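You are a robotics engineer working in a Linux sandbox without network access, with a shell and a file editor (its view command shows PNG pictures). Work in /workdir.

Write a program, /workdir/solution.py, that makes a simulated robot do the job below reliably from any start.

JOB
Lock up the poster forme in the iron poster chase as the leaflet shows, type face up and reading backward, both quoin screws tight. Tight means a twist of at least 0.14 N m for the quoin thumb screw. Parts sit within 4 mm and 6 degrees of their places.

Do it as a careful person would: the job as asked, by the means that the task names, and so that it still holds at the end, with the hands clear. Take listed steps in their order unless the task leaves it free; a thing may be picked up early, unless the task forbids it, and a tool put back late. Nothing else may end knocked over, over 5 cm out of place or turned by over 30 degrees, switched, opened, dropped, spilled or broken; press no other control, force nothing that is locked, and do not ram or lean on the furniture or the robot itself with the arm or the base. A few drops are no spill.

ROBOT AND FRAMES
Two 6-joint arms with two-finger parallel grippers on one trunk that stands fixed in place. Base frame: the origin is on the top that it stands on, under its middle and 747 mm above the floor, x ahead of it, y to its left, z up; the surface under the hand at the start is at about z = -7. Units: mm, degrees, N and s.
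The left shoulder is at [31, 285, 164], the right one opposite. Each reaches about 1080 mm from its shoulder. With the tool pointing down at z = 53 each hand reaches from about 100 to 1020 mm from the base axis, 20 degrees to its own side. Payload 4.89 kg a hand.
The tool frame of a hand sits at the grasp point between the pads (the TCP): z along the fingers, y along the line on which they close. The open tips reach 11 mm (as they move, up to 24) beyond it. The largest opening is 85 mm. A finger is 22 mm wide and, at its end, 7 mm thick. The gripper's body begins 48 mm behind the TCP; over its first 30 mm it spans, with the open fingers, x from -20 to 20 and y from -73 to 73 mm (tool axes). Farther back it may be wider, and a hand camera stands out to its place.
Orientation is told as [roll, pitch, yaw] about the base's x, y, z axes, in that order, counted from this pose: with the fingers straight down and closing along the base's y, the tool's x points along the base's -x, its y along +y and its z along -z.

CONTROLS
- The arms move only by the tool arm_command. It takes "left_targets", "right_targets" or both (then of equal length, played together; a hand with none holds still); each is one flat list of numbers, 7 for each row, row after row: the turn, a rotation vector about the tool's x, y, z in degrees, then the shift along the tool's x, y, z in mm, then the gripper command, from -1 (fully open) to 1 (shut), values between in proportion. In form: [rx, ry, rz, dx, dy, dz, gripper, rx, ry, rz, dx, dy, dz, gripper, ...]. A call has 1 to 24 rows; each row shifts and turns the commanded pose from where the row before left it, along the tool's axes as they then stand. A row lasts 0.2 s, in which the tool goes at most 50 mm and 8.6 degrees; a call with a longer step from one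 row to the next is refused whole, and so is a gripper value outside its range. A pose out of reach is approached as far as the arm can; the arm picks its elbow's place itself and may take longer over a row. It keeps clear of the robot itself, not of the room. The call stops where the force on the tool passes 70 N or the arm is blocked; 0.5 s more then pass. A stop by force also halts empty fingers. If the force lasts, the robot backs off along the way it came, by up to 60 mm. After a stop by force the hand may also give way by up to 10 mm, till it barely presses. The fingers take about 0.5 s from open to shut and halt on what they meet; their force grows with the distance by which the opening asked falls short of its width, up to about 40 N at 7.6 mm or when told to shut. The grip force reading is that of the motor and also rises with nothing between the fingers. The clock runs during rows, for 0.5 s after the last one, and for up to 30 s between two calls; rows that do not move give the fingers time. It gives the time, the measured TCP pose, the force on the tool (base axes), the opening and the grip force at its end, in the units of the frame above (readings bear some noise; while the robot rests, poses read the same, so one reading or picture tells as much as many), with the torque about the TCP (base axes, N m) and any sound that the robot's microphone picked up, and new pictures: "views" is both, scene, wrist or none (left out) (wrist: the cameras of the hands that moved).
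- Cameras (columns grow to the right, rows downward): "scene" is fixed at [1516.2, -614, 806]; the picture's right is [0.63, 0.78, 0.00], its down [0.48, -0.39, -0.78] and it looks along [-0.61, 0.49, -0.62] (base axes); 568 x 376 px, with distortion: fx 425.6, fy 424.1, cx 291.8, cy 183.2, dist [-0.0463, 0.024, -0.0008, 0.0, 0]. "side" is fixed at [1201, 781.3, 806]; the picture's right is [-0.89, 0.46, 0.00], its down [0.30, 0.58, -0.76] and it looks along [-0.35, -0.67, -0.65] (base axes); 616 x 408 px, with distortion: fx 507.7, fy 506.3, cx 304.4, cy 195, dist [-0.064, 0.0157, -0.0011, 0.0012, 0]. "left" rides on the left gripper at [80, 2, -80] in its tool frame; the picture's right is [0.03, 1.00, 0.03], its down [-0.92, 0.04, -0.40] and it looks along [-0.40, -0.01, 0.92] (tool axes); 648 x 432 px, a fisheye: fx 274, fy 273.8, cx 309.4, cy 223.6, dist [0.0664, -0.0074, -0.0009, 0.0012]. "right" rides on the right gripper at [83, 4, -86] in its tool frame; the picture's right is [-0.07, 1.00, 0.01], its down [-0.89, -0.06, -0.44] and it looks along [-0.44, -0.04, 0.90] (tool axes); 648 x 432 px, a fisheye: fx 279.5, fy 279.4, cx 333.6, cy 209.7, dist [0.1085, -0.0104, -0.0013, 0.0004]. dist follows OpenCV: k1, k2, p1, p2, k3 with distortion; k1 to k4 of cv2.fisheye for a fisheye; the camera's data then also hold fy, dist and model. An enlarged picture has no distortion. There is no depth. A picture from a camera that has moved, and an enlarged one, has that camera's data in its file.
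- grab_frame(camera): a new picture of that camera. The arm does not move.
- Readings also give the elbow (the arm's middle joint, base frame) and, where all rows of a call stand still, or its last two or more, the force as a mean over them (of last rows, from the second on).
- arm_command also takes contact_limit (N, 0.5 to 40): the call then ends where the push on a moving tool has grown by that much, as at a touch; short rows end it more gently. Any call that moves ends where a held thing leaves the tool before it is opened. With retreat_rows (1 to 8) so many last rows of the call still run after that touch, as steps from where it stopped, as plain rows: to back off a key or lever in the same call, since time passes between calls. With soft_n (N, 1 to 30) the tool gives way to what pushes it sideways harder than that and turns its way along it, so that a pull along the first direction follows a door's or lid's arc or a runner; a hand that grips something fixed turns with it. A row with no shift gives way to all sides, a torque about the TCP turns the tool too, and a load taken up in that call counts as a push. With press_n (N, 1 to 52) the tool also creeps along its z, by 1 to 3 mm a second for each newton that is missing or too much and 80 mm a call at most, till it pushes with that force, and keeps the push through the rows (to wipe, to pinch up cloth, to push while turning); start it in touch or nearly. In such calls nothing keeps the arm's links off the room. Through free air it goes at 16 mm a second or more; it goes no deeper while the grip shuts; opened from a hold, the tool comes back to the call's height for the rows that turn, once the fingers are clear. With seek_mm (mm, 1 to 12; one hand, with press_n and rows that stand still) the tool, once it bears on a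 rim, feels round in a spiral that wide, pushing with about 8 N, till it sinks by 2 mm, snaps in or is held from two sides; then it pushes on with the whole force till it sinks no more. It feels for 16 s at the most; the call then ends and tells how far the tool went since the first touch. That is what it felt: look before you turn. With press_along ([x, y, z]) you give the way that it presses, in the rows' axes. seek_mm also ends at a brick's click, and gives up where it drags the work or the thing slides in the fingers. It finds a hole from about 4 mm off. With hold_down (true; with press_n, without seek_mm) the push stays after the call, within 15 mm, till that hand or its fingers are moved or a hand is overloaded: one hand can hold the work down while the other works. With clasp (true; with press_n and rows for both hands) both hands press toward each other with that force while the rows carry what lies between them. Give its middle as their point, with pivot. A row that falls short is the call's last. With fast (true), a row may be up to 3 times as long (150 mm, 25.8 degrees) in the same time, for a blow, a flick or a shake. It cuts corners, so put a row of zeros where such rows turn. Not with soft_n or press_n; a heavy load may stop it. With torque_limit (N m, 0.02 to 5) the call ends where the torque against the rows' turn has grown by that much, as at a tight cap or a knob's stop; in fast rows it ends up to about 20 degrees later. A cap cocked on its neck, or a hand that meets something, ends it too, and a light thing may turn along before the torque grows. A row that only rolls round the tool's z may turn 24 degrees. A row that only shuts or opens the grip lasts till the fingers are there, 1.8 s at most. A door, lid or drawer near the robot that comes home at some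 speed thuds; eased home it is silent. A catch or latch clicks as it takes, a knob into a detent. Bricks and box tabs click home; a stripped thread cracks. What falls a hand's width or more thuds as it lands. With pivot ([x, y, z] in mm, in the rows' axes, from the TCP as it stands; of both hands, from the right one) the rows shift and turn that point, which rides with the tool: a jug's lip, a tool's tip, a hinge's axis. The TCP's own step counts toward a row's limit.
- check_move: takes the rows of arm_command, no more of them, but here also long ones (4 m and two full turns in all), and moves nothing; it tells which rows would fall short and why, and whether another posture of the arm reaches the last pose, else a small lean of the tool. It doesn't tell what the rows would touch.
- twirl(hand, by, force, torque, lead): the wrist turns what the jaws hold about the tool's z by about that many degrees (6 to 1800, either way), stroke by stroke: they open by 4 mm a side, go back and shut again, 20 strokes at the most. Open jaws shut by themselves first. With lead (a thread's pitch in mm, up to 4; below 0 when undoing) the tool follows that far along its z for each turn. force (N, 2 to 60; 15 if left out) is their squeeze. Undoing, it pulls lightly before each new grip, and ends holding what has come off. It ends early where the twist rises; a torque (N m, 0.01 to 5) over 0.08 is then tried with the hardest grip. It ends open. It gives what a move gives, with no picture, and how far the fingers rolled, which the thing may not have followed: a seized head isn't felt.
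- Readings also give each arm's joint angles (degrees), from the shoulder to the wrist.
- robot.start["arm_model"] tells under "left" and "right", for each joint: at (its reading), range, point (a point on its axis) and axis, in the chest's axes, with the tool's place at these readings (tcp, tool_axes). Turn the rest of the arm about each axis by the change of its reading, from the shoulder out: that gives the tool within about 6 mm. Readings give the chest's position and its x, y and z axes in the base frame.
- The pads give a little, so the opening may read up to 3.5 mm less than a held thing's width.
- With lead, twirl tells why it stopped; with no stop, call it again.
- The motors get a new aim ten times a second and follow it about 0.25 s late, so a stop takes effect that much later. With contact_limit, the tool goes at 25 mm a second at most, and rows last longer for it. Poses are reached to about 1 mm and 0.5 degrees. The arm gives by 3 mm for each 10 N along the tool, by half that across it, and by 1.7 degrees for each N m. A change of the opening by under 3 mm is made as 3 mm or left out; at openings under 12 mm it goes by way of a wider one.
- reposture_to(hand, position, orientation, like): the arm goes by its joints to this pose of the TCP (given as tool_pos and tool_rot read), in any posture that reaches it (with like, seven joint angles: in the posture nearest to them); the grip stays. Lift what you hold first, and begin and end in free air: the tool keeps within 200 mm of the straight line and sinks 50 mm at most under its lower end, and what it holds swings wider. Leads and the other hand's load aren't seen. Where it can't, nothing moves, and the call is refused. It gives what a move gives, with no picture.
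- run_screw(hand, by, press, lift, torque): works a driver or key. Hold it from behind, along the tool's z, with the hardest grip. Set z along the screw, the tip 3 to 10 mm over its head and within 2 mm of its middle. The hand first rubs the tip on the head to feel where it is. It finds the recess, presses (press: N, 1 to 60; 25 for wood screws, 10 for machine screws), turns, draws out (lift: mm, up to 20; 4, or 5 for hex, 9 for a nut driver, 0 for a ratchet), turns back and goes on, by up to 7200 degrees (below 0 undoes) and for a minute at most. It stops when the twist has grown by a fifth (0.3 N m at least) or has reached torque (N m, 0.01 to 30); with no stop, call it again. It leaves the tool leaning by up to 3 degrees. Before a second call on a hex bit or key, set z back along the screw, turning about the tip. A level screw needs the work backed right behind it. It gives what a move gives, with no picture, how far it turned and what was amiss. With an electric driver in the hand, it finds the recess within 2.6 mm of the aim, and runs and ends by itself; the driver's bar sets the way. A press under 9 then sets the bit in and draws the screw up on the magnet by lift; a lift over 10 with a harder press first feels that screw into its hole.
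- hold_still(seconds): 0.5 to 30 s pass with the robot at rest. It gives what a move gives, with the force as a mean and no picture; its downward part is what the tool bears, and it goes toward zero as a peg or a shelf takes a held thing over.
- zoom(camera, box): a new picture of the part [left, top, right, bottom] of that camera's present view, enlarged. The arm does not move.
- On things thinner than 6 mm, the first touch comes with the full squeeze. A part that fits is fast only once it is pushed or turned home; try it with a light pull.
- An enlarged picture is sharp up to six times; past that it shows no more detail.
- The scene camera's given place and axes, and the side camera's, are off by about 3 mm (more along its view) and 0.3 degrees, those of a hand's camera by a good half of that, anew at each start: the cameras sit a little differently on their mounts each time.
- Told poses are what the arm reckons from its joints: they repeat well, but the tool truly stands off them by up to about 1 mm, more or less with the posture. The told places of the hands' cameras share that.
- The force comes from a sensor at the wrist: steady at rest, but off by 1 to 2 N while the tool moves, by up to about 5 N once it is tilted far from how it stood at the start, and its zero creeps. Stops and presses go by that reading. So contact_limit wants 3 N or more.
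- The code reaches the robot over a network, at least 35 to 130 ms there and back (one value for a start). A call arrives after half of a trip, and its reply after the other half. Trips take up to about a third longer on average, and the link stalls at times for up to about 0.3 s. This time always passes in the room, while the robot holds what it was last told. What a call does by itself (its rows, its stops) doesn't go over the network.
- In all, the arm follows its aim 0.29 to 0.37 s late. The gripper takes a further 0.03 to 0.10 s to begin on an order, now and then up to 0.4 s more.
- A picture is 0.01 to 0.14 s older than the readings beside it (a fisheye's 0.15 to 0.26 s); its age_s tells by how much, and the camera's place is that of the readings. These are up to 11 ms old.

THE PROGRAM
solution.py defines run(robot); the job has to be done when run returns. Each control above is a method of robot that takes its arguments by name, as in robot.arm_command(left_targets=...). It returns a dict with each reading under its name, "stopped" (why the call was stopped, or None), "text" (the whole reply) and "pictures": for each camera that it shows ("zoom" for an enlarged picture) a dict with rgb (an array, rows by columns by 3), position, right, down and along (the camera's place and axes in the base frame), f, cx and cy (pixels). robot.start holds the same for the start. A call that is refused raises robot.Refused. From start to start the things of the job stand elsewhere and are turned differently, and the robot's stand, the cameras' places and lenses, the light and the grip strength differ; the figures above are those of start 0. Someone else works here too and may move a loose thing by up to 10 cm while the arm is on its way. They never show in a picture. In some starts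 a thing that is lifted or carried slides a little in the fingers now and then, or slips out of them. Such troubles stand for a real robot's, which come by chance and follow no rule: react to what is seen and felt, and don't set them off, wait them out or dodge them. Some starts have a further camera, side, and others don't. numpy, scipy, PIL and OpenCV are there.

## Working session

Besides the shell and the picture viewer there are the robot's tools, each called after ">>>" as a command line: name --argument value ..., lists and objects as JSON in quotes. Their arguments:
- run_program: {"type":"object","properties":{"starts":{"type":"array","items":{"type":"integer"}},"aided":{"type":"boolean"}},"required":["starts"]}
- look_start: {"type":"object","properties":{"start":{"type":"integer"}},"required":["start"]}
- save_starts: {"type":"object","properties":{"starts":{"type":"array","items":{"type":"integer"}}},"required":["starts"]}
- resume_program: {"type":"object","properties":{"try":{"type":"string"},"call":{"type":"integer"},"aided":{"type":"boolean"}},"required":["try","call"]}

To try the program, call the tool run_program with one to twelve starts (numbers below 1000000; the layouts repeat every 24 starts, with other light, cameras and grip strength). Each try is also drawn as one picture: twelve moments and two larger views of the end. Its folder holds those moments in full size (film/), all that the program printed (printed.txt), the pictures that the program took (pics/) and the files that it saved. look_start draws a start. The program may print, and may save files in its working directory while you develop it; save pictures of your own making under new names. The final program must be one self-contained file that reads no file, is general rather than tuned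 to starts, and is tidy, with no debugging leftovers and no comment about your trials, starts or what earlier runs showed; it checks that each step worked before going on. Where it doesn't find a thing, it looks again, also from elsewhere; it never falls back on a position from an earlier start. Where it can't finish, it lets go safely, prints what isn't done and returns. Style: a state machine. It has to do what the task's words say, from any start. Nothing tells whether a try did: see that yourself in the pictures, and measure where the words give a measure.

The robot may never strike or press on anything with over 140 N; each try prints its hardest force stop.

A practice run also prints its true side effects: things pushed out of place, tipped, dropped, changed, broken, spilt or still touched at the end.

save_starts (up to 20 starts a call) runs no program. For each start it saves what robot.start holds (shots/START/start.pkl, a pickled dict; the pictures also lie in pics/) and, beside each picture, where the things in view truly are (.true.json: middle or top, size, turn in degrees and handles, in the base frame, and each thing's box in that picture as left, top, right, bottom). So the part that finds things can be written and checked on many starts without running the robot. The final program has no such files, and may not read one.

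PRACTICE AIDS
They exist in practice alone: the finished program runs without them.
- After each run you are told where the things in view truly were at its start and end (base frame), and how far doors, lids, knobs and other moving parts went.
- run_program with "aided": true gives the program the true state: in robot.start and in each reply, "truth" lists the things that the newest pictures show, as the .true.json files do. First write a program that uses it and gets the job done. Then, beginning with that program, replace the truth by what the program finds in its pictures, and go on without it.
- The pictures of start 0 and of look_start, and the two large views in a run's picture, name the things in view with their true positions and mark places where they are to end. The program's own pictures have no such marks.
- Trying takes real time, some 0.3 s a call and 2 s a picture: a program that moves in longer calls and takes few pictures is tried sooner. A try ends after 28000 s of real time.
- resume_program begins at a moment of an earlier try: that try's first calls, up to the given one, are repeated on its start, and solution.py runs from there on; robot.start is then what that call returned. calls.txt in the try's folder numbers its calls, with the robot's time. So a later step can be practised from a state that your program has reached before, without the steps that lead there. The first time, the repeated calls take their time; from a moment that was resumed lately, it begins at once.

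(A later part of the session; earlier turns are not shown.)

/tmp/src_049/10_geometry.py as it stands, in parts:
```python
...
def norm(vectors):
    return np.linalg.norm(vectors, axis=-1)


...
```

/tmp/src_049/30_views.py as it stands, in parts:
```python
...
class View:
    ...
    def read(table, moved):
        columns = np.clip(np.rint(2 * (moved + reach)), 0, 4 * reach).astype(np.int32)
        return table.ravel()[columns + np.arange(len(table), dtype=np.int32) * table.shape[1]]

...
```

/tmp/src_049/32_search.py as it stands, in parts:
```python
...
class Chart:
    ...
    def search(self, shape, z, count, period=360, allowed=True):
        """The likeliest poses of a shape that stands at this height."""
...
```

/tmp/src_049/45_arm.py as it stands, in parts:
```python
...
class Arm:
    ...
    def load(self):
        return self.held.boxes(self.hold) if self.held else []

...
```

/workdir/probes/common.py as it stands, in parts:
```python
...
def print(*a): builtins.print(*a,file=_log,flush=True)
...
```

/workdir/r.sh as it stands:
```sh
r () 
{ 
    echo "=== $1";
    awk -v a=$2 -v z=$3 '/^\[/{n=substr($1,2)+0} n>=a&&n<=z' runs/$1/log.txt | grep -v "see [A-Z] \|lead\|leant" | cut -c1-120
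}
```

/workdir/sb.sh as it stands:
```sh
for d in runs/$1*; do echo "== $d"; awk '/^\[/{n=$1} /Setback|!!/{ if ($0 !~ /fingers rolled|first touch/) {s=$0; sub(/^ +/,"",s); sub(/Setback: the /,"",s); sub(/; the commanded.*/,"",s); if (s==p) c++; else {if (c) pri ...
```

```bash
cd /workdir; bash sb.sh 049; source r.sh; r 049_start316 0 30 | head -40; r 049_start316 400 700
```

```text
== runs/049_start279
[100] rule is not where it was.
== runs/049_start295

== runs/049_start296

== runs/049_start298

== runs/049_start299

== runs/049_start300

== runs/049_start301
[158] letter N does not lie as it was thought to.
[263] !! 274 stopped in row 6 (right hand): the held thing left the tool
[263] letter P has slipped out of the jaws.
[316] !! 325 stopped in row 3 (left hand): the held thing left the tool
[316] rule has slipped out of the jaws.
[951] !! 960 stopped in row 3 (left hand): the held thing left the tool
[951] screw has slipped out of the jaws.
== runs/049_start312
[425] Setback: there is no room round the letter I.
[888] right arm has no room where it is to go.
== runs/049_start313
[132] letter N does not lie as it was thought to.
== runs/049_start316
[162] letter N does not lie as it was thought to.
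[349] !! 361 stopped in row 7 (right hand): the held thing left the tool
[349] rule has slipped out of the jaws.
[367] rule is not where it was.
[371] rule was not found.
[453] rule is not where it was.
[500] !! 509 stopped in row 3 (left hand): the held thing left the tool
[500] side stick has slipped out of the jaws.
[527] !! 534 the left forearm leant on something, up to 6 N
[527] !! 535 the left forearm leant on something, up to 12 N
[527] !! 536 the left forearm leant on something, up to 9 N
[527] !! 537 the left forearm leant on something, up to 5 N
[550] !! 559 the left forearm leant on something, up to 5 N
[550] !! 560 the left forearm leant on something, up to 12 N
[550] !! 561 the left forearm leant on something, up to 8 N
[622] Setback: something is in the way of the side stick.
[651] rule is not where it was.
== runs/049_start327
[474] beech stick is not where it was.
=== 049_start316
[0] GET_BEARINGS None t 0.0
chase 0.76 0.86 0.89 0.75
card 0.783 1.027 0.0 0.0 241.1 323.0 -12.5
card 0.757 1.034 0.0 0.0 -251.3 137.4 -12.5
[8] LOOK_BACK None t 5.2
beside right 0 -2.0
beside left 68 -2.0
[14] MEASURE_CHASE None t 21.0
bed right 2.6 [ 0.2 -0.3  0.8] 6.1
calibrated 0.92 1.051 [array([ 0. , -0.4,  0. ]), array([-0. ,  0.4,  0. ])]
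card 0.753 1.038 0.0 0.5 238.7 329.8 -12.6
card 0.752 1.037 0.0 1.7 -252.1 142.1 -12.6
=== 049_start316
[415] RECOVER rule t 768.8
[415] SEARCH rule t 768.8
  found 623 -135 -10 -94 1.00
[422] RAKE rule t 785.9
  beech stick left 484 32 stage
  see beech stick 0.87 moved 0.8 -0.3 0.2 at 546.2 -13.0
  grip 17.9 17.9 25.6 err 0.6 0.5 0.0 F 1.8 -0.4 -0.8 lean 0
  hold -0.3 0.3 -0.7 r 0.5 -0.1 -0.3 0.79 0.70 0.70 0.26 0.28
  hold -0.5 0.2 -0.9 r -0.2 -0.5 0.2 0.76 0.70 0.71 0.29 0.30
  lowered 1.5 off -0.4 -0.2 1.5 F 1.0 -0.2 0.3
[442] RAKE rule t 850.7
  beech stick right 80 0 rake
  see beech stick 0.80 moved 0.2 -0.9 0.2 at 18.9 107.4
  grip 17.9 17.9 30.0 err 0.1 -0.1 0.0 F -2.6 -0.4 2.7 lean 0
  hold 0.3 0.3 -0.1 r 0.0 -0.0 -0.3 0.93 0.85 0.85 0.50 0.79
[453] RAKE None t 897.8
  hold -0.2 0.1 0.2 r -0.1 0.1 0.1 0.89 0.82 0.82 0.53 0.75
  see rule 0.38 moved 0.8 6.0 -0.5 at -25.6 117.7
Setback: the rule is not where it was.
[461] RECOVER None t 907.9
  hold -0.2 -0.6 -0.1 r 0.1 -0.2 0.0 0.88 0.44 0.79 0.34 0.30
  lowered 0.0 off -0.3 0.9 0.0 F -1.5 -1.4 3.4
[471] SEARCH rule t 924.9
  found 623 -138 -10 86 1.00
[477] RAKE rule t 934.6
  side stick left 750 153 stage
  see side stick 0.77 moved 0.2 1.3 0.1 at 87.7 -201.9
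  grip 16.8 18.2 32.0 err 0.6 0.3 0.5 F 4.4 1.7 3.3 lean 12
  hold 0.1 0.8 0.4 r 0.7 -0.3 -0.2 0.80 0.70 0.70 0.56 0.63
  hold -3.5 0.2 3.0 r 1.0 1.3 1.7 0.65 0.69 0.70 0.57 0.66
  lowered -1.8 off -0.3 -1.7 -1.8 F 3.9 1.6 0.8
[500] RAKE rule t 997.6
  side stick left 90 0 rake
  see side stick 0.84 moved 0.7 -0.3 0.4 at -51.2 -171.7
  grip 16.8 16.7 30.4 err 0.3 0.1 0.7 F 2.2 0.0 1.5 lean 0
  !! 509 stopped in row 3 (left hand): the held thing left the tool; the commanded pose is now the measured one
Setback: the side stick has slipped out of the jaws.
[509] RECOVER rule t 1037.7
[510] SEARCH side stick t 1039.2
  see quoin 0.91 moved 0.3 -0.8 0.1 at -181.7 -177.9
  see screw 0.80 moved -0.7 0.6 0.0 at 189.1 1.0
  see block 0.76 moved 0.4 1.0 0.0 at 
  found 821 142 -10 -118 1.00
[516] RAKE rule t 1049.5
  side stick left 90 0 rake
  see side stick 0.85 moved -0.2 -0.6 -0.2 at -46.2 -176.2
  grip 16.8 16.7 29.0 err 0.4 0.1 -0.7 F 2.7 1.0 0.3 lean 0
  hold 0.3 0.1 -1.5 r -0.4 8.0 -1.0 0.08 0.00 0.00 -0.05 0.46
[527] RAKE None t 1092.4
  hold -2.6 0.4 4.8 r -0.2 -5.3 0.5 0.57 0.48 0.70 -0.05 0.45
  swept rule left side stick 24 32 err 0.4 0.0 -0.0 to 620 -162 88
[537] SEARCH rule t 1107.4
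  perches 0.52 0.53 0.53 0.54 0.54 0.54
  perches 0.54 0.60 0.60 0.66 0.66 0.68
  found 620 -136 -18 -94 0.99
[550] RAKE None t 1147.2
  hold -0.3 0.0 0.4 r -0.0 0.3 0.6 0.76 0.67 0.67 -0.05 0.62
  swept rule left side stick 23 32 err -0.0 0.0 -0.9 to 617 -160 -92
[562] SEARCH rule t 1182.0
  perches 0.47 0.49 0.50 0.54 0.54 0.56
  perches 0.51 0.52 0.54 0.61 0.61 0.69
  found 621 -135 -17 -94 0.99
[576] RAKE None t 1224.4
  hold 0.3 0.1 0.1 r 0.2 0.3 0.4 0.80 0.74 0.72 -0.05 0.43
  swept quoin left side stick 89 144 err -1.2 0.5 0.3 to 962 274 -180
[590] SEARCH quoin t 1266.7
  see block 0.59 moved -0.1 -0.0 0.0 at 
  found 964 275 -10 -0 1.00
[596] RAKE None t 1279.8
  hold -0.4 -0.0 0.2 r 0.1 0.1 0.1 0.81 0.73 0.73 -0.05 0.45
  swept rule left side stick 24 32 err -0.3 0.7 -0.1 to 617 -160 -92
[608] SEARCH rule t 1300.5
  perches 0.47 0.48 0.48 0.51 0.54 0.54
  perches 0.50 0.52 0.52 0.53 0.54 0.69
  found 621 -135 -18 -94 0.99
[622] RAKE None t 1342.2
  hold 0.1 0.2 -0.5 r -0.1 0.6 -0.3 0.83 0.75 0.74 -0.05 0.45
  lowered 36.2 off 0.3 -1.4 36.2 F 3.0 0.7 -0.6
Setback: something is in the way of the side stick.
[630] RECOVER None t 1374.6
  hold -0.3 -0.1 0.8 r 0.0 0.4 0.2 0.77 0.69 0.68 -0.05 0.61
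  lowered -3.2 off 0.2 -0.3 -3.2 F 2.5 0.9 0.0
[641] RAKE rule t 1390.7
  side stick left 22 0 rake
  see side stick 0.79 moved 0.9 3.0 0.1 at -26.3 -174.1
  grip 16.8 16.7 30.8 err -0.2 0.3 0.0 F 3.9 0.3 1.5 lean 0
  hold -0.6 -0.1 -0.3 r 0.1 -0.4 0.0 0.93 0.82 0.86 0.63 0.44
[651] RAKE None t 1432.5
  hold 0.4 0.2 -0.3 r -0.0 0.3 0.3 0.97 0.89 0.89 0.58 0.44
  see rule 0.16 moved -3.2 -6.2 -1.1 at -38.4 123.6
Setback: the rule is not where it was.
[659] LEAVE None t 1445.8
Not done: the rule is not in its place; the letter E is not in its place; the letter L is not in its place; the letter A
```

View /workdir/runs/049_start316/film.png

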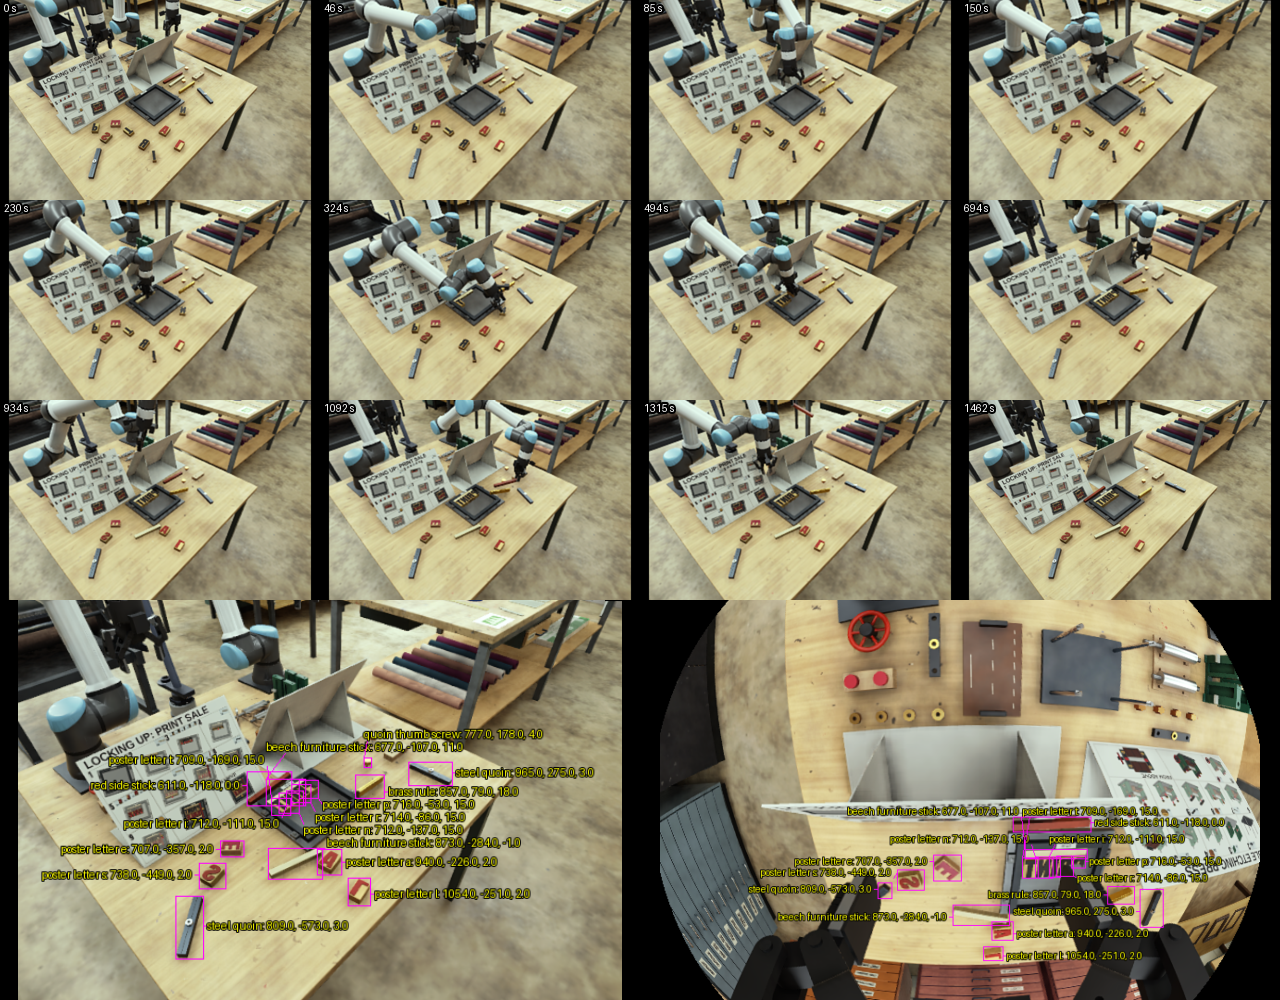

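```bash
cd /workdir; source r.sh; r 049_start316 320 416; cat src/36_parts.py
```

```text
=== 049_start316
[338] PUSH P t 560.9
  pushed True open 32 18.1 16.4 F 2.9 -0.1 0.8
[349] PLAN rule t 577.6
  rule right 452 59 stage
  see rule 0.71 moved 1.4 1.7 -0.1 at 265.3 -63.5
  grip 12.6 12.9 29.5 err -0.1 0.2 -0.3 F -1.6 -1.0 3.0 lean 0
  hold 0.1 0.2 -1.3 r -0.1 0.1 -0.0 0.83 0.75 0.74 0.61 0.47
  !! 361 stopped in row 7 (right hand): the held thing left the tool; the commanded pose is now the measured one
Setback: the rule has slipped out of the jaws.
[361] RECOVER rule t 598.8
[361] SEARCH rule t 598.8
  perches 0.60 0.60 0.63 0.73 0.74 0.75
  found 621 -136 -3 86 0.93
[367] RAKE rule t 609.6
  see rule 0.12 moved 5.5 3.8 -1.3 at -28.1 115.1
Setback: the rule is not where it was.
[370] RECOVER rule t 628.9
[371] SEARCH rule t 630.9
  perches 0.38 0.40 0.40 0.44 0.48 0.56
  perches 0.38 0.43 0.43 0.46 0.48 0.53
  see side stick 0.88 moved 1.2 -0.5 -0.1 at 87.8 -200.6
  see screw 0.90 moved 1.3 0.1 0.0 at 422.2 156.3
  see screw 0.80 moved 1.5 -0.4 0.0 at 188.6 0.2
  see quoin 0.92 moved 0.1 0.6 0.4 at -181.3 -178.7
  see screw 0.79 moved -0.7 -0.8 0.0 at 421.4 157.0
  see block 0.82 moved 0.9 -0.4 -0.1 at 
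  see beech stick 0.80 moved -0.4 1.0 0.0 at 546.4 -12.2
Setback: the rule was not found.
[415] RECOVER rule t 768.8
[415] SEARCH rule t 768.8
  found 623 -135 -10 -94 1.00
# ----------------------------------------------------------------------------
# Finding the loose parts
# ----------------------------------------------------------------------------
BELIEVABLE, CLEAR = 0.55, 0.75


@dataclass(eq=False)
class Part:
    kind: str
    shape: Shape
    pose: np.ndarray = None
    place: np.ndarray = None
    last_seen: np.ndarray = None
    lead: float = 0.0   # how much better it has looked this way round than the other
    home: bool = False  # pushed until it bore, or screwed tight

    @property
    def name(self):
        return f"letter {self.kind}" if self.kind in GLYPHS else self.kind

    @property
    def hull(self):
        return self.shape.hull.at(self.pose)

    @property
    def middle(self):
        return self.hull.pose[:3, 3]

    @property
    def rest(self):
        return max(self.rests(), key=lambda rest: rest[2, :3] @ self.pose[2, :3])

    def forget(self):
        self.last_seen, self.pose, self.home = self.middle, None, False

    def near_place(self, distance, angle):
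        if self.pose is None or self.pose[2, 2] < 0.99:
            return False
        period = 360 if self.kind in GLYPHS and self.kind != "I" else 180
        askew = abs(wrap(heading(self.pose[:, 0]) - heading(self.place[:, 0]), period))
        x, y, z = (self.pose - self.place)[:3, 3]
        return np.hypot(x, y) < distance and z < 3 and (askew < angle or self.kind == "screw")

    def boxes(self, pose=None):
        """The room that it takes up at a pose, or where it lies."""
        boxes = [self.shape.hull]
        if self.kind == "quoin":
            boss = 2 * BOSS_RADIUS * self.shape.size[2] / BOSS_TOP
            boxes = [self.shape.solids[0], Box.standing(boss, boss, 0, self.shape.size[2])]
        elif self.kind == "screw":
            width, _, height = self.shape.size
            boxes = [Box.standing(width, width, height * STEM / SCREW_TOP, height), self.shape.solids[-1]]
        return [box.at(self.pose if pose is None else pose) for box in boxes]

    def rests(self):
        """Its poses when it lies on each of its faces, over the origin."""
        rests = []
        for face in FACES[self.kind]:
            middle = carry(turn(face), self.shape.hull.pose[:3, 3])
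            rests.append(shift([*-middle[:2], -carry(turn(face), self.shape.edges)[..., 2].min()]) @ turn(face))
        return rests


def inked(part, points):
    """Which points of a letter, in its own frame, lie on its printing face."""
    scale = part.shape.size[1] / BODY
    outlines = [scale * np.reshape(flat_list, (-1, 2)) for flat_list in GLYPHS[part.kind]]
    return np.array([sum(cv2.pointPolygonTest(np.float32(outline), (x, y), False) > 0 for outline in outlines) == 1
                     for x, y, _ in points.tolist()])


def stem_doubt(view, part, pose):
    """How far a view shows a screw's stem on the wrong side of its head, or none on the right side."""
    head, doubt = part.shape.solids[0].at(pose), 0.0
    centre, axis = head.pose[:3, 3], head.pose[:3, 2]
    aside = 6 * unit(np.cross(axis + 1e-3, view.eye - centre))
    for side in (1, -1)[:1 + (axis[2] < 0.9)]:
        points = centre + side * np.outer(head.half[2] + np.linspace(3, 12, 10), axis)
        points = points[view.sees(points, [box.grown(1).at(pose) for box in part.shape.solids[:-1]])]
        if len(points) > 3:
            lanes = [points + np.multiply.outer(lane + np.array([[-0.2], [0], [0.2]]), aside) for lane in (0, -1, 1)]
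            stem, *flanks = (np.log(view.colours(view.project(lane)) + 40).mean(0) for lane in lanes)
            left, right = (stem - flank - 0.7 * (stem - flank).mean(1, keepdims=True) for flank in flanks)
            shown = np.clip(np.median((left * right).sum(1)) / 0.014 - 0.3, 0, 1)
            doubt += 0.5 * shown if side > 0 else 0.25 * (1 - shown)
    return doubt


def colour_doubt(views, part, pose):
    """How badly the colours on top of a part at this pose suit it; 0 if they suit it well."""
    up = max((X, -X, Y, -Y, Z, -Z), key=lambda axis: axis @ pose[2, :3])
    face_up = part.kind in GLYPHS and up[2] > 0
    box = part.shape.hull if face_up else part.shape.solids[0]
    points = box.grown(np.where(up, 0, -1.5)).points(2.5)
    points = points[points @ up > (points @ up).max() - 0.1]
    ink, placed, doubts = inked(part, points) if face_up else None, carry(pose, points), []
    for view in views:
        seen = view.sees(placed)
        if seen.mean() > 0.6:
            colours = view.colours(view.project(placed[seen]))
            tints = -np.diff(colours, axis=1) / (colours.mean(1, keepdims=True) + 20)
            material, doubt = part.kind if part.kind in TINTS else "wood", 0.0
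            if face_up:
                material, contrast = ("red ink", (1, -1)) if part.kind in "SALE" else ("black ink", (0, -1))
                likeness = unit((tints - tints.mean(0)) @ contrast) @ unit(ink[seen] - ink[seen].mean())
                tints, doubt = tints[ink[seen]], 0.5 * max(0, 0.75 - likeness) * (part.kind != "I")
            elif material == "wood":
                doubt = max(0, np.ptp(np.percentile(tints[:, 1], [15, 85])) - 0.1)
            elif material == "screw":
                doubt = stem_doubt(view, part, pose)
            tint = np.median(tints, 0)
            doubts.append(doubt + 2 * np.abs(tint - np.clip(tint, *TINTS[material])).sum())
    return min(doubts, default=0.2)


def weigh(views, part, rest, stand, play=3.0, screens=()):
    """Fit a part that rests near a level pose; returns its score and its pose."""
    shape = part.shape.at(rest)
    swing = np.degrees(play / norm(shape.hull.half[:2]))
    for share in (1, 0.35):
        spans = dict(x=share * play, y=share * play, rz=share * swing)
        if part.kind == "screw" and abs(rest[2, 2]) > 0.9:
            del spans["rz"]
        stand, _, support = fit(views, shape, stand, spans, screens)
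    return support - colour_doubt(views, part, stand @ rest), stand @ rest


def weigh_perched(views, part, pose, play, screens=()):
    """Fit a part that may lie raised and tilted on other things; returns its score and its pose."""
    for share in (1, 0.6, 0.3):
        frame = flat(*carry(pose, part.shape.hull.pose[:3, 3]), heading(pose[:, np.abs(pose[2, :2]).argmin()]))
        shape, reach = part.shape.at(inverse(frame) @ pose), share * play
        rx, ry, rz = np.degrees(reach / np.maximum([*shape.hull.half[1::-1], norm(shape.hull.half[:2])], 25))
        level, upright = dict(x=reach, y=reach, rz=rz), dict(z=1.5 * reach, rx=1.3 * rx, ry=1.3 * ry)
        for spans, spreads in ((upright, level), (level, upright)):
            frame, _, support = fit(views, shape, frame, spans, screens, **spreads)
        pose = frame @ shape.solids[0].pose @ inverse(part.shape.solids[0].pose)
    return support - colour_doubt(views, part, pose), pose


def weigh_screw(views, part, pose, z, screens=()):
    """The score and the pose of the likeliest way for a screw to lie, if its head shows where this pose has it."""
    head, found = part.shape.solids[0].pose[:3, 3], []
    ray = carry(pose, head) - np.mean([view.eye for view in views], 0)
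    for rest in part.rests():
        for yaw in range(0, 360, 20 if abs(rest[2, 2]) < 0.9 else 360):
            lying = carry(flat(0, 0, z, yaw) @ rest, head) - carry(pose, head)
            found.append(weigh(views, part, rest, flat(*(ray * lying[2] / ray[2] - lying)[:2], z, yaw), 4, screens))
    return max(found, key=first)


def look_alike(views, part, pose, score, parts, screens=()):
    """The letter, if any, that suits the views better than this one at its pose.

    It is given that spot if it was lost, or else if it shows there clearly.
    """
    if part.kind not in GLYPHS or pose[2, 2] < 0.99:
        return None
    fits = [(*weigh(views, other, np.eye(4), pose @ turn(Z * spin), 2, screens), other)
            for other in parts if other.kind in GLYPHS and other is not part for spin in (0, 180)]
    rival, found, other = max(fits, key=first)
    if rival < max(score + 0.05, BELIEVABLE + 0.1):
        return None
    if other.pose is None or rival > CLEAR:
        other.pose, other.home = found, False
    print('  look-alike',part.kind,other.kind,f([score,rival],2))#D
    return other


def sightings(chart, part, z, count, toppled, allowed=True):
    """Scored poses at which the part may lie, the best first."""
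    found = []
    for rest in part.rests()[:None if toppled else 1]:
        for stand in chart.search(part.shape.at(rest).upper_half(), z, count, allowed=allowed):
            for spin in (0, 180) if part.kind in GLYPHS or rest[2, 2] < 0.9 else (0,):
                score, pose = weigh(chart.views, part, rest, stand @ turn(Z * spin), 3 * chart.step)
                found.append((score - (0.06 if part.kind in ANY_WAY_UP else 0.14) * (rest[2, 2] < 0.9), pose))
    return sorted(found, key=lambda one: -one[0])


def find_perched(chart, part, z, taken):
    """The pose at which a part lies on or against the boxes that stand on a top of height z, or None."""
    def meets(pose, margin):
        return any(part.boxes(pose)[0].grown(margin).meets(box) for box in taken)

    def best(found, count, overlap):
        ranked = (pose for _, pose in sorted(found, key=first, reverse=True))
        return itertools.islice((pose for pose in ranked if meets(pose, overlap) and not meets(pose, -overlap)), count)

    found = []
    for rest, height in itertools.product(part.rests(), z + np.arange(4, 40, 8)):
        top = part.shape.at(rest).upper_half()
        allowed = chart.outside([box.grown(-3) for box in taken if box.points(1e4)[:, 2].max() > height + 6])
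        for tilt in map(turn, np.array([0 * X, X, -X, Y, -Y]) * [28, min(28, 1200 / top.size[0]), 0]):
            for stand in chart.search(top.at(tilt), height, 2, allowed=allowed):
                found.append(weigh(chart.views, part, tilt @ rest, stand, 4))
    for count, play in ((30, 5), (6, 3)):
        found = [weigh_perched(chart.views, part, pose, play) for pose in best(found, count, play + 2)]
    print('  perches',f(sorted(o[0] for o in found),2))#D
    return next(best([one for one in found if one[0] > CLEAR - 0.07], 1, 3), None)


def identify(chart, parts, z, taken, toppled, within=True):
    """Give poses to as many of the parts as the chart shows outside the boxes that are taken."""
    taken = list(taken)
    for _ in range(4):
        missing = {part.kind: part for part in parts if part.pose is None}
        allowed = chart.outside([box.grown(-3) for box in taken]) & within
        offers = [(score, kind, pose) for kind, part in missing.items()
                  for score, pose in sightings(chart, part, z, 4, kind in toppled, allowed) if score > BELIEVABLE]
        before = len(taken)
        for score, kind, pose in sorted(offers, key=first, reverse=True):
            part = next((part for part in parts if part.kind == kind and part.pose is None), None)
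            if part and not any(part.boxes(pose)[0].grown(-4).meets(box) for box in taken):
                other = look_alike(chart.views, part, pose, score, parts)
                if not other:
                    part.pose = weigh_screw(chart.views, part, pose, z)[1] if kind == "screw" else pose
                taken.append((other or part).hull)
        if len(taken) == before:
            break
```

```bash
cd /workdir; cat src/32_search.py; cat dv.py off.py; ls runs/049_start316/pics | sed -n '1,400p' | grep png | tr '\n' ' ' | cut -c1-2500
```

```text
def fit(views, shape, pose, spans, screens=(), **spreads):
    """Move the shape onto its edges in the views.

    `spans` tells how far to search for each of x, y, z, rx, ry, rz (the
    shape's own axes) and scale; those named as `spreads` only follow along.
    Returns the pose, the scale and the share of the edges in sight that the
    pictures bear out, which is 0 if too few are in sight.
    """
    solids = [box.at(pose) for box in shape.solids]
    points, facings = carry(pose, shape.points), shape.facings @ pose[:3, :3].T
    seen = [view.sees(points, [*solids, *screens]) & ((facings * (view.eye - points)).sum(1) >= 0) for view in views]
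    if np.sum(seen) < 30:
        return pose, 1.0, 0.0

    def placed(numbers):
        named = dict(zip([*spans, *spreads], numbers))
        x, y, z, rx, ry, rz, scale = (named.get(key, 0.0) for key in ("x", "y", "z", "rx", "ry", "rz", "scale"))
        return pose @ shift([x, y, z]) @ turn([rx, ry, rz]), 1 + scale

    def trace(numbers):
        moved, scale = placed(numbers)
        return [carry(moved, scale * shape.points[mask]) for mask in seen]

    tangents = [shape.tangents[mask] @ pose[:3, :3].T for mask in seen]
    numbers, support = align(views, trace, tangents, list(spans.values()), spreads.values())
    return *placed(numbers), support.sum() / (len(support) + 10)


class Chart:
    """The edges that some views show in a patch of the room, as seen from above."""
    BINS = 12

    def __init__(self, views, low, high, step):
        self.views, self.low, self.step = views, np.array(low[:2], float), step
        self.cells = ((np.array(high[:2]) - self.low) // step).astype(int)
        self.levels = {}

    def points(self, z, split=1):
        grid = lattice(*[np.arange(split * count) / split for count in self.cells])
        return np.insert(self.low + self.step * grid, 2, z, -1)

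    def blank(self, table, corners):
        cells = np.int32(np.rint((corners[:, :2] - self.low) / self.step))
        cv2.fillConvexPoly(table, cv2.convexHull(cells[:, ::-1]), 0)

    def outside(self, boxes):
        free = np.ones(self.cells, np.uint8)
        for box in boxes:
            self.blank(free, box.points(1e4))
        return free

    def edges(self, z):
        """For each direction, how clear an edge there is in each cell at this height, from 0 to 100."""
        if z not in self.levels:
            fine = self.points(z, 2)
            total, weight = np.full((self.BINS, *self.cells), 0.002, np.float32), np.full(self.cells, 0.01)
            for view in self.views:
                seen = view.sees(fine[::2, ::2])
                if seen.any():
                    j, i, columns, rows = cv2.boundingRect(seen.astype(np.uint8))
                    image = view.colours(view.project(fine[2 * i:2 * (i + rows), 2 * j:2 * (j + columns)]))
                    total[:, i:i + rows, j:j + columns] += self.respond(image) * seen[i:i + rows, j:j + columns]
                    weight += seen
            self.levels[z] = (100 * total / weight).astype(np.int16)
        return self.levels[z]

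    def respond(self, image):
        image = cv2.GaussianBlur(np.log(image + 40), (0, 0), 0.7)
        dx, dy = np.gradient(image, axis=(0, 1))
        xx, xy, yy = (np.einsum("ijk,ijk->ij", a, b) for a, b in ((dx, dx), (dx, dy), (dy, dy)))
        sharp = cv2.morphologyEx(np.sqrt(xx + yy), cv2.MORPH_TOPHAT, np.ones((7, 7), np.uint8))
        peak = cv2.dilate(sharp, np.ones((3, 3), np.uint8))
        clear = sharp * peak / (peak ** 2 + 0.03 ** 2)
        maps = []
        for cos, sin, _ in (toward(yaw).tolist() for yaw in np.arange(self.BINS) * 180 / self.BINS):
            share = (sin * sin * xx - 2 * sin * cos * xy + cos * cos * yy) / (xx + yy + 1e-9)
            near = cv2.dilate(clear * cv2.pow(share, 8), np.ones((3, 3), np.uint8))[::2, ::2]
            maps.append(near - 0.7 * cv2.blur(near, (15, 15)))
        return np.array(maps)

    def search(self, shape, z, count, period=360, allowed=True):
        """The likeliest poses of a shape that stands at this height."""
        level = np.flatnonzero(np.abs(shape.tangents[:, 2]) < 0.75)[::3]
        points, directions = shape.points[level], heading(shape.tangents[level])
        rim = int(norm(points[:, :2]).max() / self.step) + 2
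        heights = z + 4 * np.rint(points[:, 2] / 4)
        tables = {height: np.pad(self.edges(height), ((0, 0), (rim, rim), (rim, rim))) for height in set(heights)}
        best, yaws = np.zeros(self.cells, np.int16), np.zeros(self.cells, np.float32)
        for yaw in np.linspace(0, period, int(period * rim / 100) + 1, endpoint=False):
            cells = np.rint(carry(turn(Z * yaw), points)[:, :2] / self.step).astype(int) + rim
            bins = np.rint((directions + yaw) * self.BINS / 180).astype(int) % self.BINS
            score = np.zeros(self.cells, np.int16)
            for (i, j), height, which in zip(cells, heights, bins):
                score += tables[height][which, i:i + self.cells[0], j:j + self.cells[1]]
            yaws[score > best] = yaw
            best = np.maximum(best, score)
        best *= allowed
        poses = []
        while len(poses) < count and best.any():
            i, j = np.unravel_index(best.argmax(), best.shape)
            poses.append(flat(*(self.low + self.step * np.array([i, j])), z, yaws[i, j]))
            self.blank(best, carry(poses[-1], np.clip(shape.hull.points(1e4), [-70, -15, 0], [70, 15, 0])))
            cv2.circle(best, (int(j), int(i)), 4, 0, -1)
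        return poses


from off import *
import show
def dv(run,a,z,kinds=None,n=12,zoom=60,cols=6):
    b=world(int(run.split('start')[1]),snap(run)).bench; ims=[]
    for d in dumps(run):
        if not a<=d[1]<=z or kinds and d[3] not in kinds: continue
        sh=SHAPES[d[3]].scaled(b.scale); T=d[4]@d[5] if d[0]=='hold' else d[4]; v=d[2]
        uv=v.project(sh.hull.at(T).grown(zoom/3).points(1e3)); c=(uv.min(0)+uv.max(0))/2; h=np.ptp(uv,axis=0).max()/2; k=125/h
        im=draw(v,[(sh,T)],k); im=cv2.getRectSubPix(im,(250,250),tuple(map(float,c*k))); cv2.putText(im,f'{d[0]} {d[1]}',(2,14),0,.5,(0,255,255),1); ims.append(im)
    show.sheet(ims[:n],cols,250,250)
if __name__=='__main__': dv(sys.argv[1],int(sys.argv[2]),int(sys.argv[3]),sys.argv[4:])
from dev import *
import build,time,sys,os; exec(build.source())
SC=dict(zip(range(24),[1.035,1.046,1.026,0.985,1.053,0.961,0.968,0.946,0.961,0.922,1.063,0.972,1.026,0.998,0.993,0.979,0.956,1.058,0.937,0.979,0.972,0.922,0.946,1.015]))
def unpack(d):
    v=View({**d['picture'],'rgb':cv2.imdecode(d['picture']['rgb'],1)},[Box(*b) for b in d['screens']]); v.tool=d['tool']
    if 'pose' in d: v.pose=d['pose']
    return v
GS=[0,1,2,4,5,7,9,10,12,16,17,20,21]
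def gathered(s): return {k:[unpack(d) for d in L] for k,L in pickle.load(open(glob.glob(f'/workdir/runs/01[45]_start{s}/views.pkl')[0],'rb')).items()}
def f(x,n=2): return ' '.join(f'{v:.{n}f}' for v in np.ravel(x))
def corrected(s):
    G=gathered(s); T,k,H=pickle.load(open('/workdir/ch.pkl','rb'))[s]; d=start(s)
    M={h:inverse(G[h][0].tool)@G[h][0].told for h in H}
    for L in G.values():
        for v in L:
            if v.tool is not None:
                h=min(M,key=lambda h:np.abs(M[h]-inverse(v.tool)@v.told).sum()); v.arm=h
                v.pose=shift(-H[h][1])@v.tool@H[h][0]@inverse(v.tool)@v.told
    return G,T,k,T[2,3]-12*k
def kind_of(n): return n[-1].upper() if 'letter' in n else {'beech furniture stick':'beech stick','brass rule':'rule','red side stick':'side stick','steel quoin':'quoin','quoin thumb screw':'screw'}[n]
def tpose(t,top): return flat(*t['centre'][:2],top,t['yaw'])
def cards_of(s): return [Box(*b) for c in pickle.load(open('/workdir/cards.pkl','rb'))[s] for b in c if c[1][0][1,3]>-400 and c[1][0][0,3]<900]
class Fake:
    class Refused(Exception): pass
    def __init__(s,d): s.start=d
def world(s,d=None):
    d=d or pickle.load(open('/workdir/worlds.pkl','rb'))[s]; job=Job(Fake(start(LAY[s%24]))); b=job.bench
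    b.chase,b.scale=d['chase'],d['scale']; b.cards=[Shape([Box(*x) for x in s],e) for s,e in d['cards']]
    b.cards=b.cards[:2]; b.lay_out()
    for p,(k,q) in zip(b.parts,d['parts']): p.pose=q
    b.extent=d.get('extent',b.extent); b.note_extent()
    for p,h,q,s_ in zip(b.parts,d.get('home',[]),d.get('places',[]),d.get('seen',[])): p.home,p.place,p.last_seen=h,q,s_
    B=pickle.load(open('/workdir/beside.pkl','rb')); a=job.rig.arms[1]; a.linkage.beside=B.get(s%24,a.linkage.beside)
    if s%24==15: a.parked=PARKED+[12,0,0,0,0,0]
    for a,(c,o) in zip(job.rig.arms,d.get('beside',[])): a.linkage.beside,a.parked=c,o
    return job
def dumps(run,want=lambda d:True):
    o=open(glob.glob(f'/workdir/runs/{run}*/dump.pkl')[0],'rb'); L=[]
    while True:
        try: d=pickle.load(o)
        except EOFError: return
        if want(d): yield (d[0],d[1],unpack(d[2]),*d[3:])
def snap(run,n=None):
    S=pickle.load(open(glob.glob(f'/workdir/runs/{run}*/S.pkl')[0],'rb')); return S[max(k for k in S if k<=(n or 1e9))]
def reachmap(job,arm,pts,tilts=(0,15,30,45,-25)):
    sp=job.rig.space(arm); sp.low=[]; ok=np.zeros(len(pts),bool); az=heading(pts-arm.linkage.shoulder)
    F=np.array([flat(*p,a) for p,a in zip(pts,az)])
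    for t in tilts: ok|=sp.arm_room(arm.linkage.postures(F@bite(30,2.5,-t)),50)>6
    return ok
def plot(job,mark=(),extra=(),S=2.6,reach=True):
    b=job.bench; px=lambda P:np.int32((np.array(P)[...,[1,0]]-[-780,250 if b.chase[0,3]>600 else -100])/S); im=np.full((int(950/S),int(1560/S),3),255,'u1')
    pts=lattice(np.arange(-100,1200,15.),np.arange(-780,780,15.),[b.top]).reshape(-1,3)
    for k,a in enumerate(job.rig.arms*reach):
        for p in px(pts[reachmap(job,a,pts)]): im[max(p[1]-3,0):max(p[1]+3,0),max(p[0]-3,0):p[0]+3,2*k]=215
    def box(x,c): cv2.polylines(im,[cv2.convexHull(px(x.points(1e4)))],True,c,1,cv2.LINE_AA)
    for x in b.fixtures()+b.tall(): box(x,(120,120,120))
    for p in b.lying():
        c=(0,0,255) if p in mark else (0,0,0); box(p.hull,c); cv2.putText(im,p.kind[:2] if len(p.kind)>1 else p.kind,tuple(px(p.middle)+[-4,4]),0,.35,c,1)
    for x,c in extra: box(x,c)
    return im
000_left.png 000_right.png 000_scene.png 000_side.png 003_scene.png 004_side.png 006_right.png 008_left.png 012_right.png 015_left.png 020_zoom.png 024_zoom.png 029_zoom.png 034_zoom.png 046_zoom.png 052_zoom.png 056_zoom.png 061_zoom.png 065_zoom.png 071_zoom.png 074_zoom.png 078_zoom.png 082_zoom.png 085_zoom.png 090_zoom.png 094_zoom.png 101_zoom.png 105_zoom.png 116_zoom.png 124_zoom.png 127_zoom.png 139_zoom.png 149_zoom.png 153_zoom.png 162_zoom.png 167_zoom.png 178_zoom.png 190_zoom.png 193_zoom.png 199_zoom.png 206_zoom.png 209_zoom.png 220_zoom.png 229_zoom.png 232_zoom.png 244_zoom.png 255_zoom.png 258_zoom.png 265_zoom.png 268_zoom.png 279_zoom.png 289_zoom.png 292_zoom.png 303_zoom.png 313_zoom.png 316_zoom.png 323_zoom.png 327_zoom.png 338_zoom.png 350_zoom.png 353_zoom.png 362_zoom.png 365_zoom.png 377_zoom.png 389_zoom.png 393_zoom.png 400_zoom.png 404_zoom.png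 408_zoom.png 411_zoom.png 415_zoom.png 418_zoom.png 422_zoom.png 425_zoom.png 428_zoom.png 433_zoom.png 437_zoom.png 440_zoom.png 443_zoom.png 448_zoom.png 451_zoom.png 455_zoom.png 459_zoom.png 464_zoom.png 467_zoom.png 472_zoom.png 480_zoom.png 483_zoom.png 493_zoom.png 500_zoom.png 503_zoom.png 508_zoom.png 511_zoom.png 521_zoom.png 525_zoom.png 529_zoom.png 538_zoom.png 542_zoom.png 552_zoom.png 563_zoom.png 566_zoom.png 569_zoom.png 578_zoom.png 581_zoom.png 584_zoom.png 591_zoom.png 595_zoom.png 598_zoom.png 601_zoom.png 606_zoom.png 610_zoom.png 617_zoom.png 621_zoom.png 624_zoom.png 628_zoom.png 633_zoom.png 638_zoom.png 646_zoom.png 649_zoom.png 652_zoom.png 657_zoom.png 664_zoom.png 669_zoom.png 672_zoom.png 676_zoom.png 680_zoom.png 688_zoom.png 699_zoom.png 706_zoom.png 710_zoom.png 714_zoom.png 
```

```bash
cd /workdir; cat show.py | head -30; sed -n '/^35[5-9] /,/^416 /p' runs/049_start316/calls2.txt | cut -c1-110 | awk 'NR<12 || NR%4==0'; python - <<'EOF'
import cv2,show
ims=[]
for n in (393,400,404,408,411,415,418,422,425,428,433,437,440,443,448,451,455,459):
    im=cv2.imread(f'runs/049_start316/pics/{n}_zoom.png'); im=cv2.resize(im,(300,250)); cv2.putText(im,str(n),(2,14),0,.5,(0,255,255),1); ims.append(im)
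import numpy as np
cv2.imwrite('v/s.png',np.vstack([np.hstack(ims[i:i+6]) for i in (0,6,12)]))
EOF
```

```text
import sys,glob,cv2,numpy as np
def sheet(files,cols=4,w=375,h=260):
    ims=[]
    for f in files:
        im=cv2.imread(f) if isinstance(f,str) else f; k=min(w/im.shape[1],h/im.shape[0]); im=cv2.resize(im,None,fx=k,fy=k,interpolation=cv2.INTER_AREA)[:h,:w]
        o=np.zeros((h,w,3),'u1'); o[:im.shape[0],:im.shape[1]]=im
        if isinstance(f,str): cv2.putText(o,f.split('/')[-1][:-4],(2,14),0,.5,(0,255,255),1,cv2.LINE_AA)
        ims.append(o)
    ims+=[ims[0]*0]*(-len(ims)%cols)
    cv2.imwrite('/workdir/v/a.png',np.vstack([np.hstack(ims[i:i+cols]) for i in range(0,len(ims),cols)]))
if __name__=='__main__':
    F=sys.argv[1:]; c=min(len(F),4 if len(F)>6 or len(F)==4 else 3); w=min(1500//c,640); sheet(F,c,w,w*7//10)
355 right arm_command 820.4 97.2 18.5 P 18 733 18 15 30 -61 F -1.8 -0.7 3.0 o 30.4 
356 right arm_command 820.3 97.1 18.6 P 18 732 19 15 30 -62 F -1.5 -1.0 3.1 o 15.6 
357 right arm_command 820.3 97.1 18.6 P 18 732 19 15 30 -62 F -1.6 -1.0 3.0 o 12.9 
358 right arm_command 819.6 97.0 57.9 P 18 732 58 15 30 -62 F -1.5 -0.6 -1.5 o 12.9 
359 right arm_command 820.0 96.8 57.8 P 18 732 58 15 30 -62 F -1.2 -1.3 -1.6 o 12.9 
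361 right arm_command 774.6 -120.6 70.2 P 3 585 70 13 31 -65 F -0.8 -1.1 2.5 o 3.0 stopped in row 7 (right han
362 right arm_command 815.3 -68.2 189.3 P 16 722 189 0 0 1 F -0.7 -1.0 0.3 o 3.0 
363 right arm_command 815.4 -68.2 189.3 P 16 722 189 0 0 0 F -0.9 -1.1 0.5 o 3.0 
365 right arm_command 764.8 -70.7 189.4 P 17 675 189 0 -0 -163 F 0.0 -0.6 0.7 o 3.0 
366 right arm_command 764.9 -70.6 189.3 P 17 675 189 0 -0 -163 F -0.1 -0.4 1.0 o 3.0 
368 right arm_command 629.2 -41.8 64.5 P 19 688 64 -29 9 -163 F -1.1 0.0 0.5 o 0.0 
369 right arm_command 629.4 -41.9 64.6 P 19 688 65 -29 9 -163 F -1.3 -0.1 0.5 o 0.0 
375 right arm_command 636.1 -135.6 260.8 P 14 527 261 0 0 -1 F 0.0 -0.3 1.1 o 0.0 
381 right arm_command 746.7 -70.3 190.0 P 17 660 190 -0 0 -103 F -0.2 -0.5 1.4 o 0.0 
387 right arm_command 414.9 -297.4 421.0 P -2 252 421 -0 -0 0 F 0.2 -0.5 0.9 o 0.0 
392 right arm_command 907.6 -127.1 185.2 P 10 753 185 8 2 160 F 0.2 -1.1 1.0 o 0.0 
398 right arm_command 715.3 -585.1 180.1 P -25 615 180 -12 -2 -9 F -0.5 0.1 0.7 o 0.0 
403 left arm_command 927.6 150.0 188.6 P 8 766 189 8 1 -158 F 0.9 -0.6 0.2 o 85.1 
409 right arm_command 872.6 -568.4 185.5 P -20 683 186 8 1 -170 F -0.7 -0.6 0.6 o 0.0 
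414 left arm_command 941.2 375.1 186.7 P -6 740 187 8 1 -159 F 1.3 0.5 0.2 o 85.1 
```

View /workdir/v/s.png

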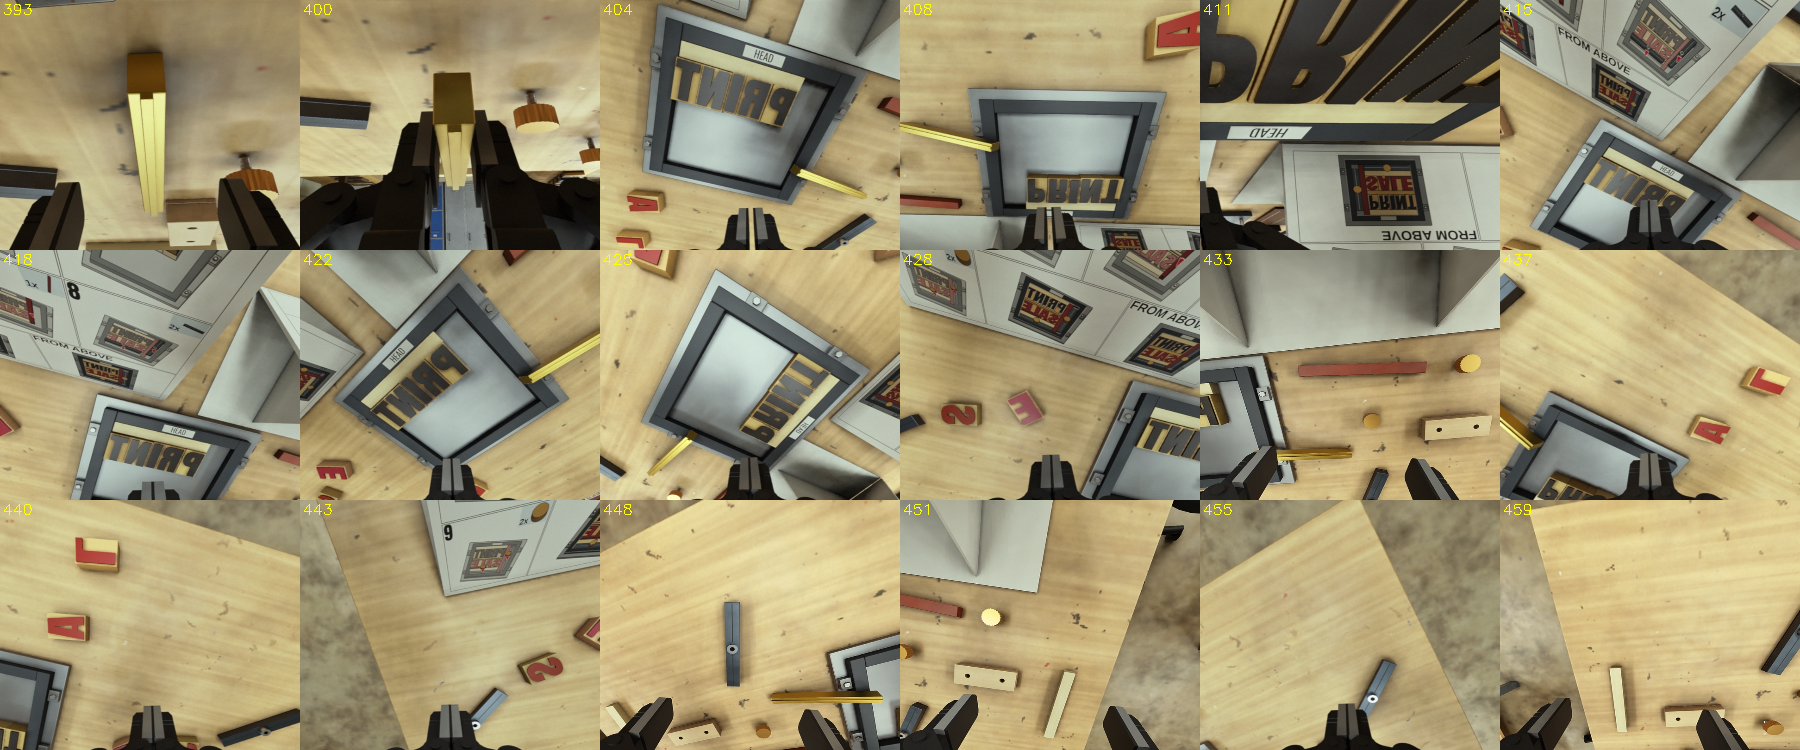

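```bash
cd /workdir; cat > t.py <<'EOF'
import glob,re,numpy as np,pickle
for d in sorted(glob.glob('runs/04[0-9]*')):
    try: L=open(d+'/log.txt').read().split('\n'); C={int(l.split()[0]):l.split() for l in open(d+'/calls2.txt') if l[0].isdigit()}; S=pickle.load(open(d+'/S.pkl','rb'))
    except Exception as e: continue
    for i,l in enumerate(L):
        m=re.search(r'Setback: the (.*) has slipped',l)
        if not m: continue
        n=int(re.match(r'\[(\d+)',L[i+1]).group(1)); row=re.search(r'row (\d+)',L[i-1])
        if n not in C: continue
        arm=C[n][1]; k=max(j for j in C if j<n and C[j][1]==arm)
        a,b=np.array(C[k][3:6],float),np.array(C[n][3:6],float)
        fo=next((x for x in L[i:i+25] if 'found' in x),'')
        s=S[n]; idx=[j for j,(kk,q) in enumerate(s['parts']) if q is None and m.group(1).endswith(kk)]
        if np.linalg.norm((b-a)[:2])<25 or not idx: continue
        seen=s['seen'][idx[0]]
        try: p=np.array(fo.split()[1:4],float)
        except: p=None
        u=(b-a)[:2]/np.linalg.norm((b-a)[:2])
        print(d[5:],n,m.group(1),'row',row and row.group(1),'went',round(np.linalg.norm((b-a)[:2])),'z',a[2].round(),b[2].round(),'found-seen',p is not None and (round((p-seen)[:2]@u),round(np.linalg.norm((p-seen)[:2]))))
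EOF
python t.py; sed -n '/^36[01] /p' runs/049_start316/calls2.txt; grep -n "" runs/049_start316/calls.txt | sed -n '358,364p' | cut -c1-300
```

```text
041_start218 241 letter P row 11 went 179 z 55.0 61.0 found-seen (-19, 36)
041_start218 764 quoin row 4 went 73 z 73.0 97.0 found-seen (-56, 56)
041_start218 819 screw row 20 went 337 z 72.0 73.0 found-seen (-29, 29)
041_start223 803 side stick row 6 went 41 z 162.0 332.0 found-seen (-120, 123)
042_start230 122 letter T row 7 went 53 z 59.0 64.0 found-seen (-27, 27)
042_start230 231 letter I row 6 went 84 z 59.0 61.0 found-seen (-51, 51)
042_start239 776 letter S row 8 went 283 z 64.0 70.0 found-seen (-136, 137)
042_start239 1028 screw row 6 went 47 z 68.0 99.0 found-seen (-6, 17)
042_start244 595 beech stick row 5 went 62 z 88.0 59.0 found-seen (-13, 14)
042_start244 873 quoin row 12 went 253 z 72.0 78.0 found-seen (-45, 46)
043_start245 868 screw row 8 went 199 z 78.0 82.0 found-seen (-6, 8)
044_start250 119 beech stick row 5 went 86 z 63.0 113.0 found-seen (-342, 488)
044_start250 425 letter P row 6 went 108 z 60.0 62.0 found-seen (-75, 76)
044_start252 746 side stick row 11 went 368 z 67.0 75.0 found-seen (-76, 78)
044_start252 905 screw row 5 went 96 z 71.0 71.0 found-seen (-29, 29)
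044_start253 361 beech stick row 16 went 69 z 68.0 68.0 found-seen (8, 10)
045_start269 538 side stick row 16 went 150 z 64.0 198.0 found-seen (-34, 93)
045_start270 844 quoin row 7 went 88 z 72.0 75.0 found-seen (-31, 31)
046_start285 192 side stick row 12 went 369 z 60.0 158.0 found-seen (-51, 94)
046_start285 232 side stick row 5 went 129 z 62.0 61.0 found-seen (-7, 15)
048_start288 303 side stick row 22 went 508 z 59.0 211.0 found-seen (-53, 100)
048_start290 906 screw row 12 went 345 z 71.0 83.0 found-seen (-149, 159)
048_start293 202 letter I row 15 went 325 z 62.0 70.0 found-seen (-61, 63)
048_start304 736 quoin row 5 went 161 z 78.0 86.0 found-seen (-68, 74)
049_start301 274 letter P row 6 went 195 z 61.0 65.0 found-seen (-123, 123)
049_start316 361 rule row 7 went 222 z 58.0 70.0 found-seen (96, 181)
361 right arm_command 774.6 -120.6 70.2 P 3 585 70 13 31 -65 F -0.8 -1.1 2.5 o 3.0 stopped in row 7 (right hand): the held thing left the tool; the commanded pose is now the measured one
358:358 595.5 s arm_command
359:359 596.4 s arm_command
360:360 596.6 s zoom
361:361 598.8 s arm_command
362:362 601.8 s arm_command
363:363 602.8 s arm_command
364:364 602.9 s zoom
```

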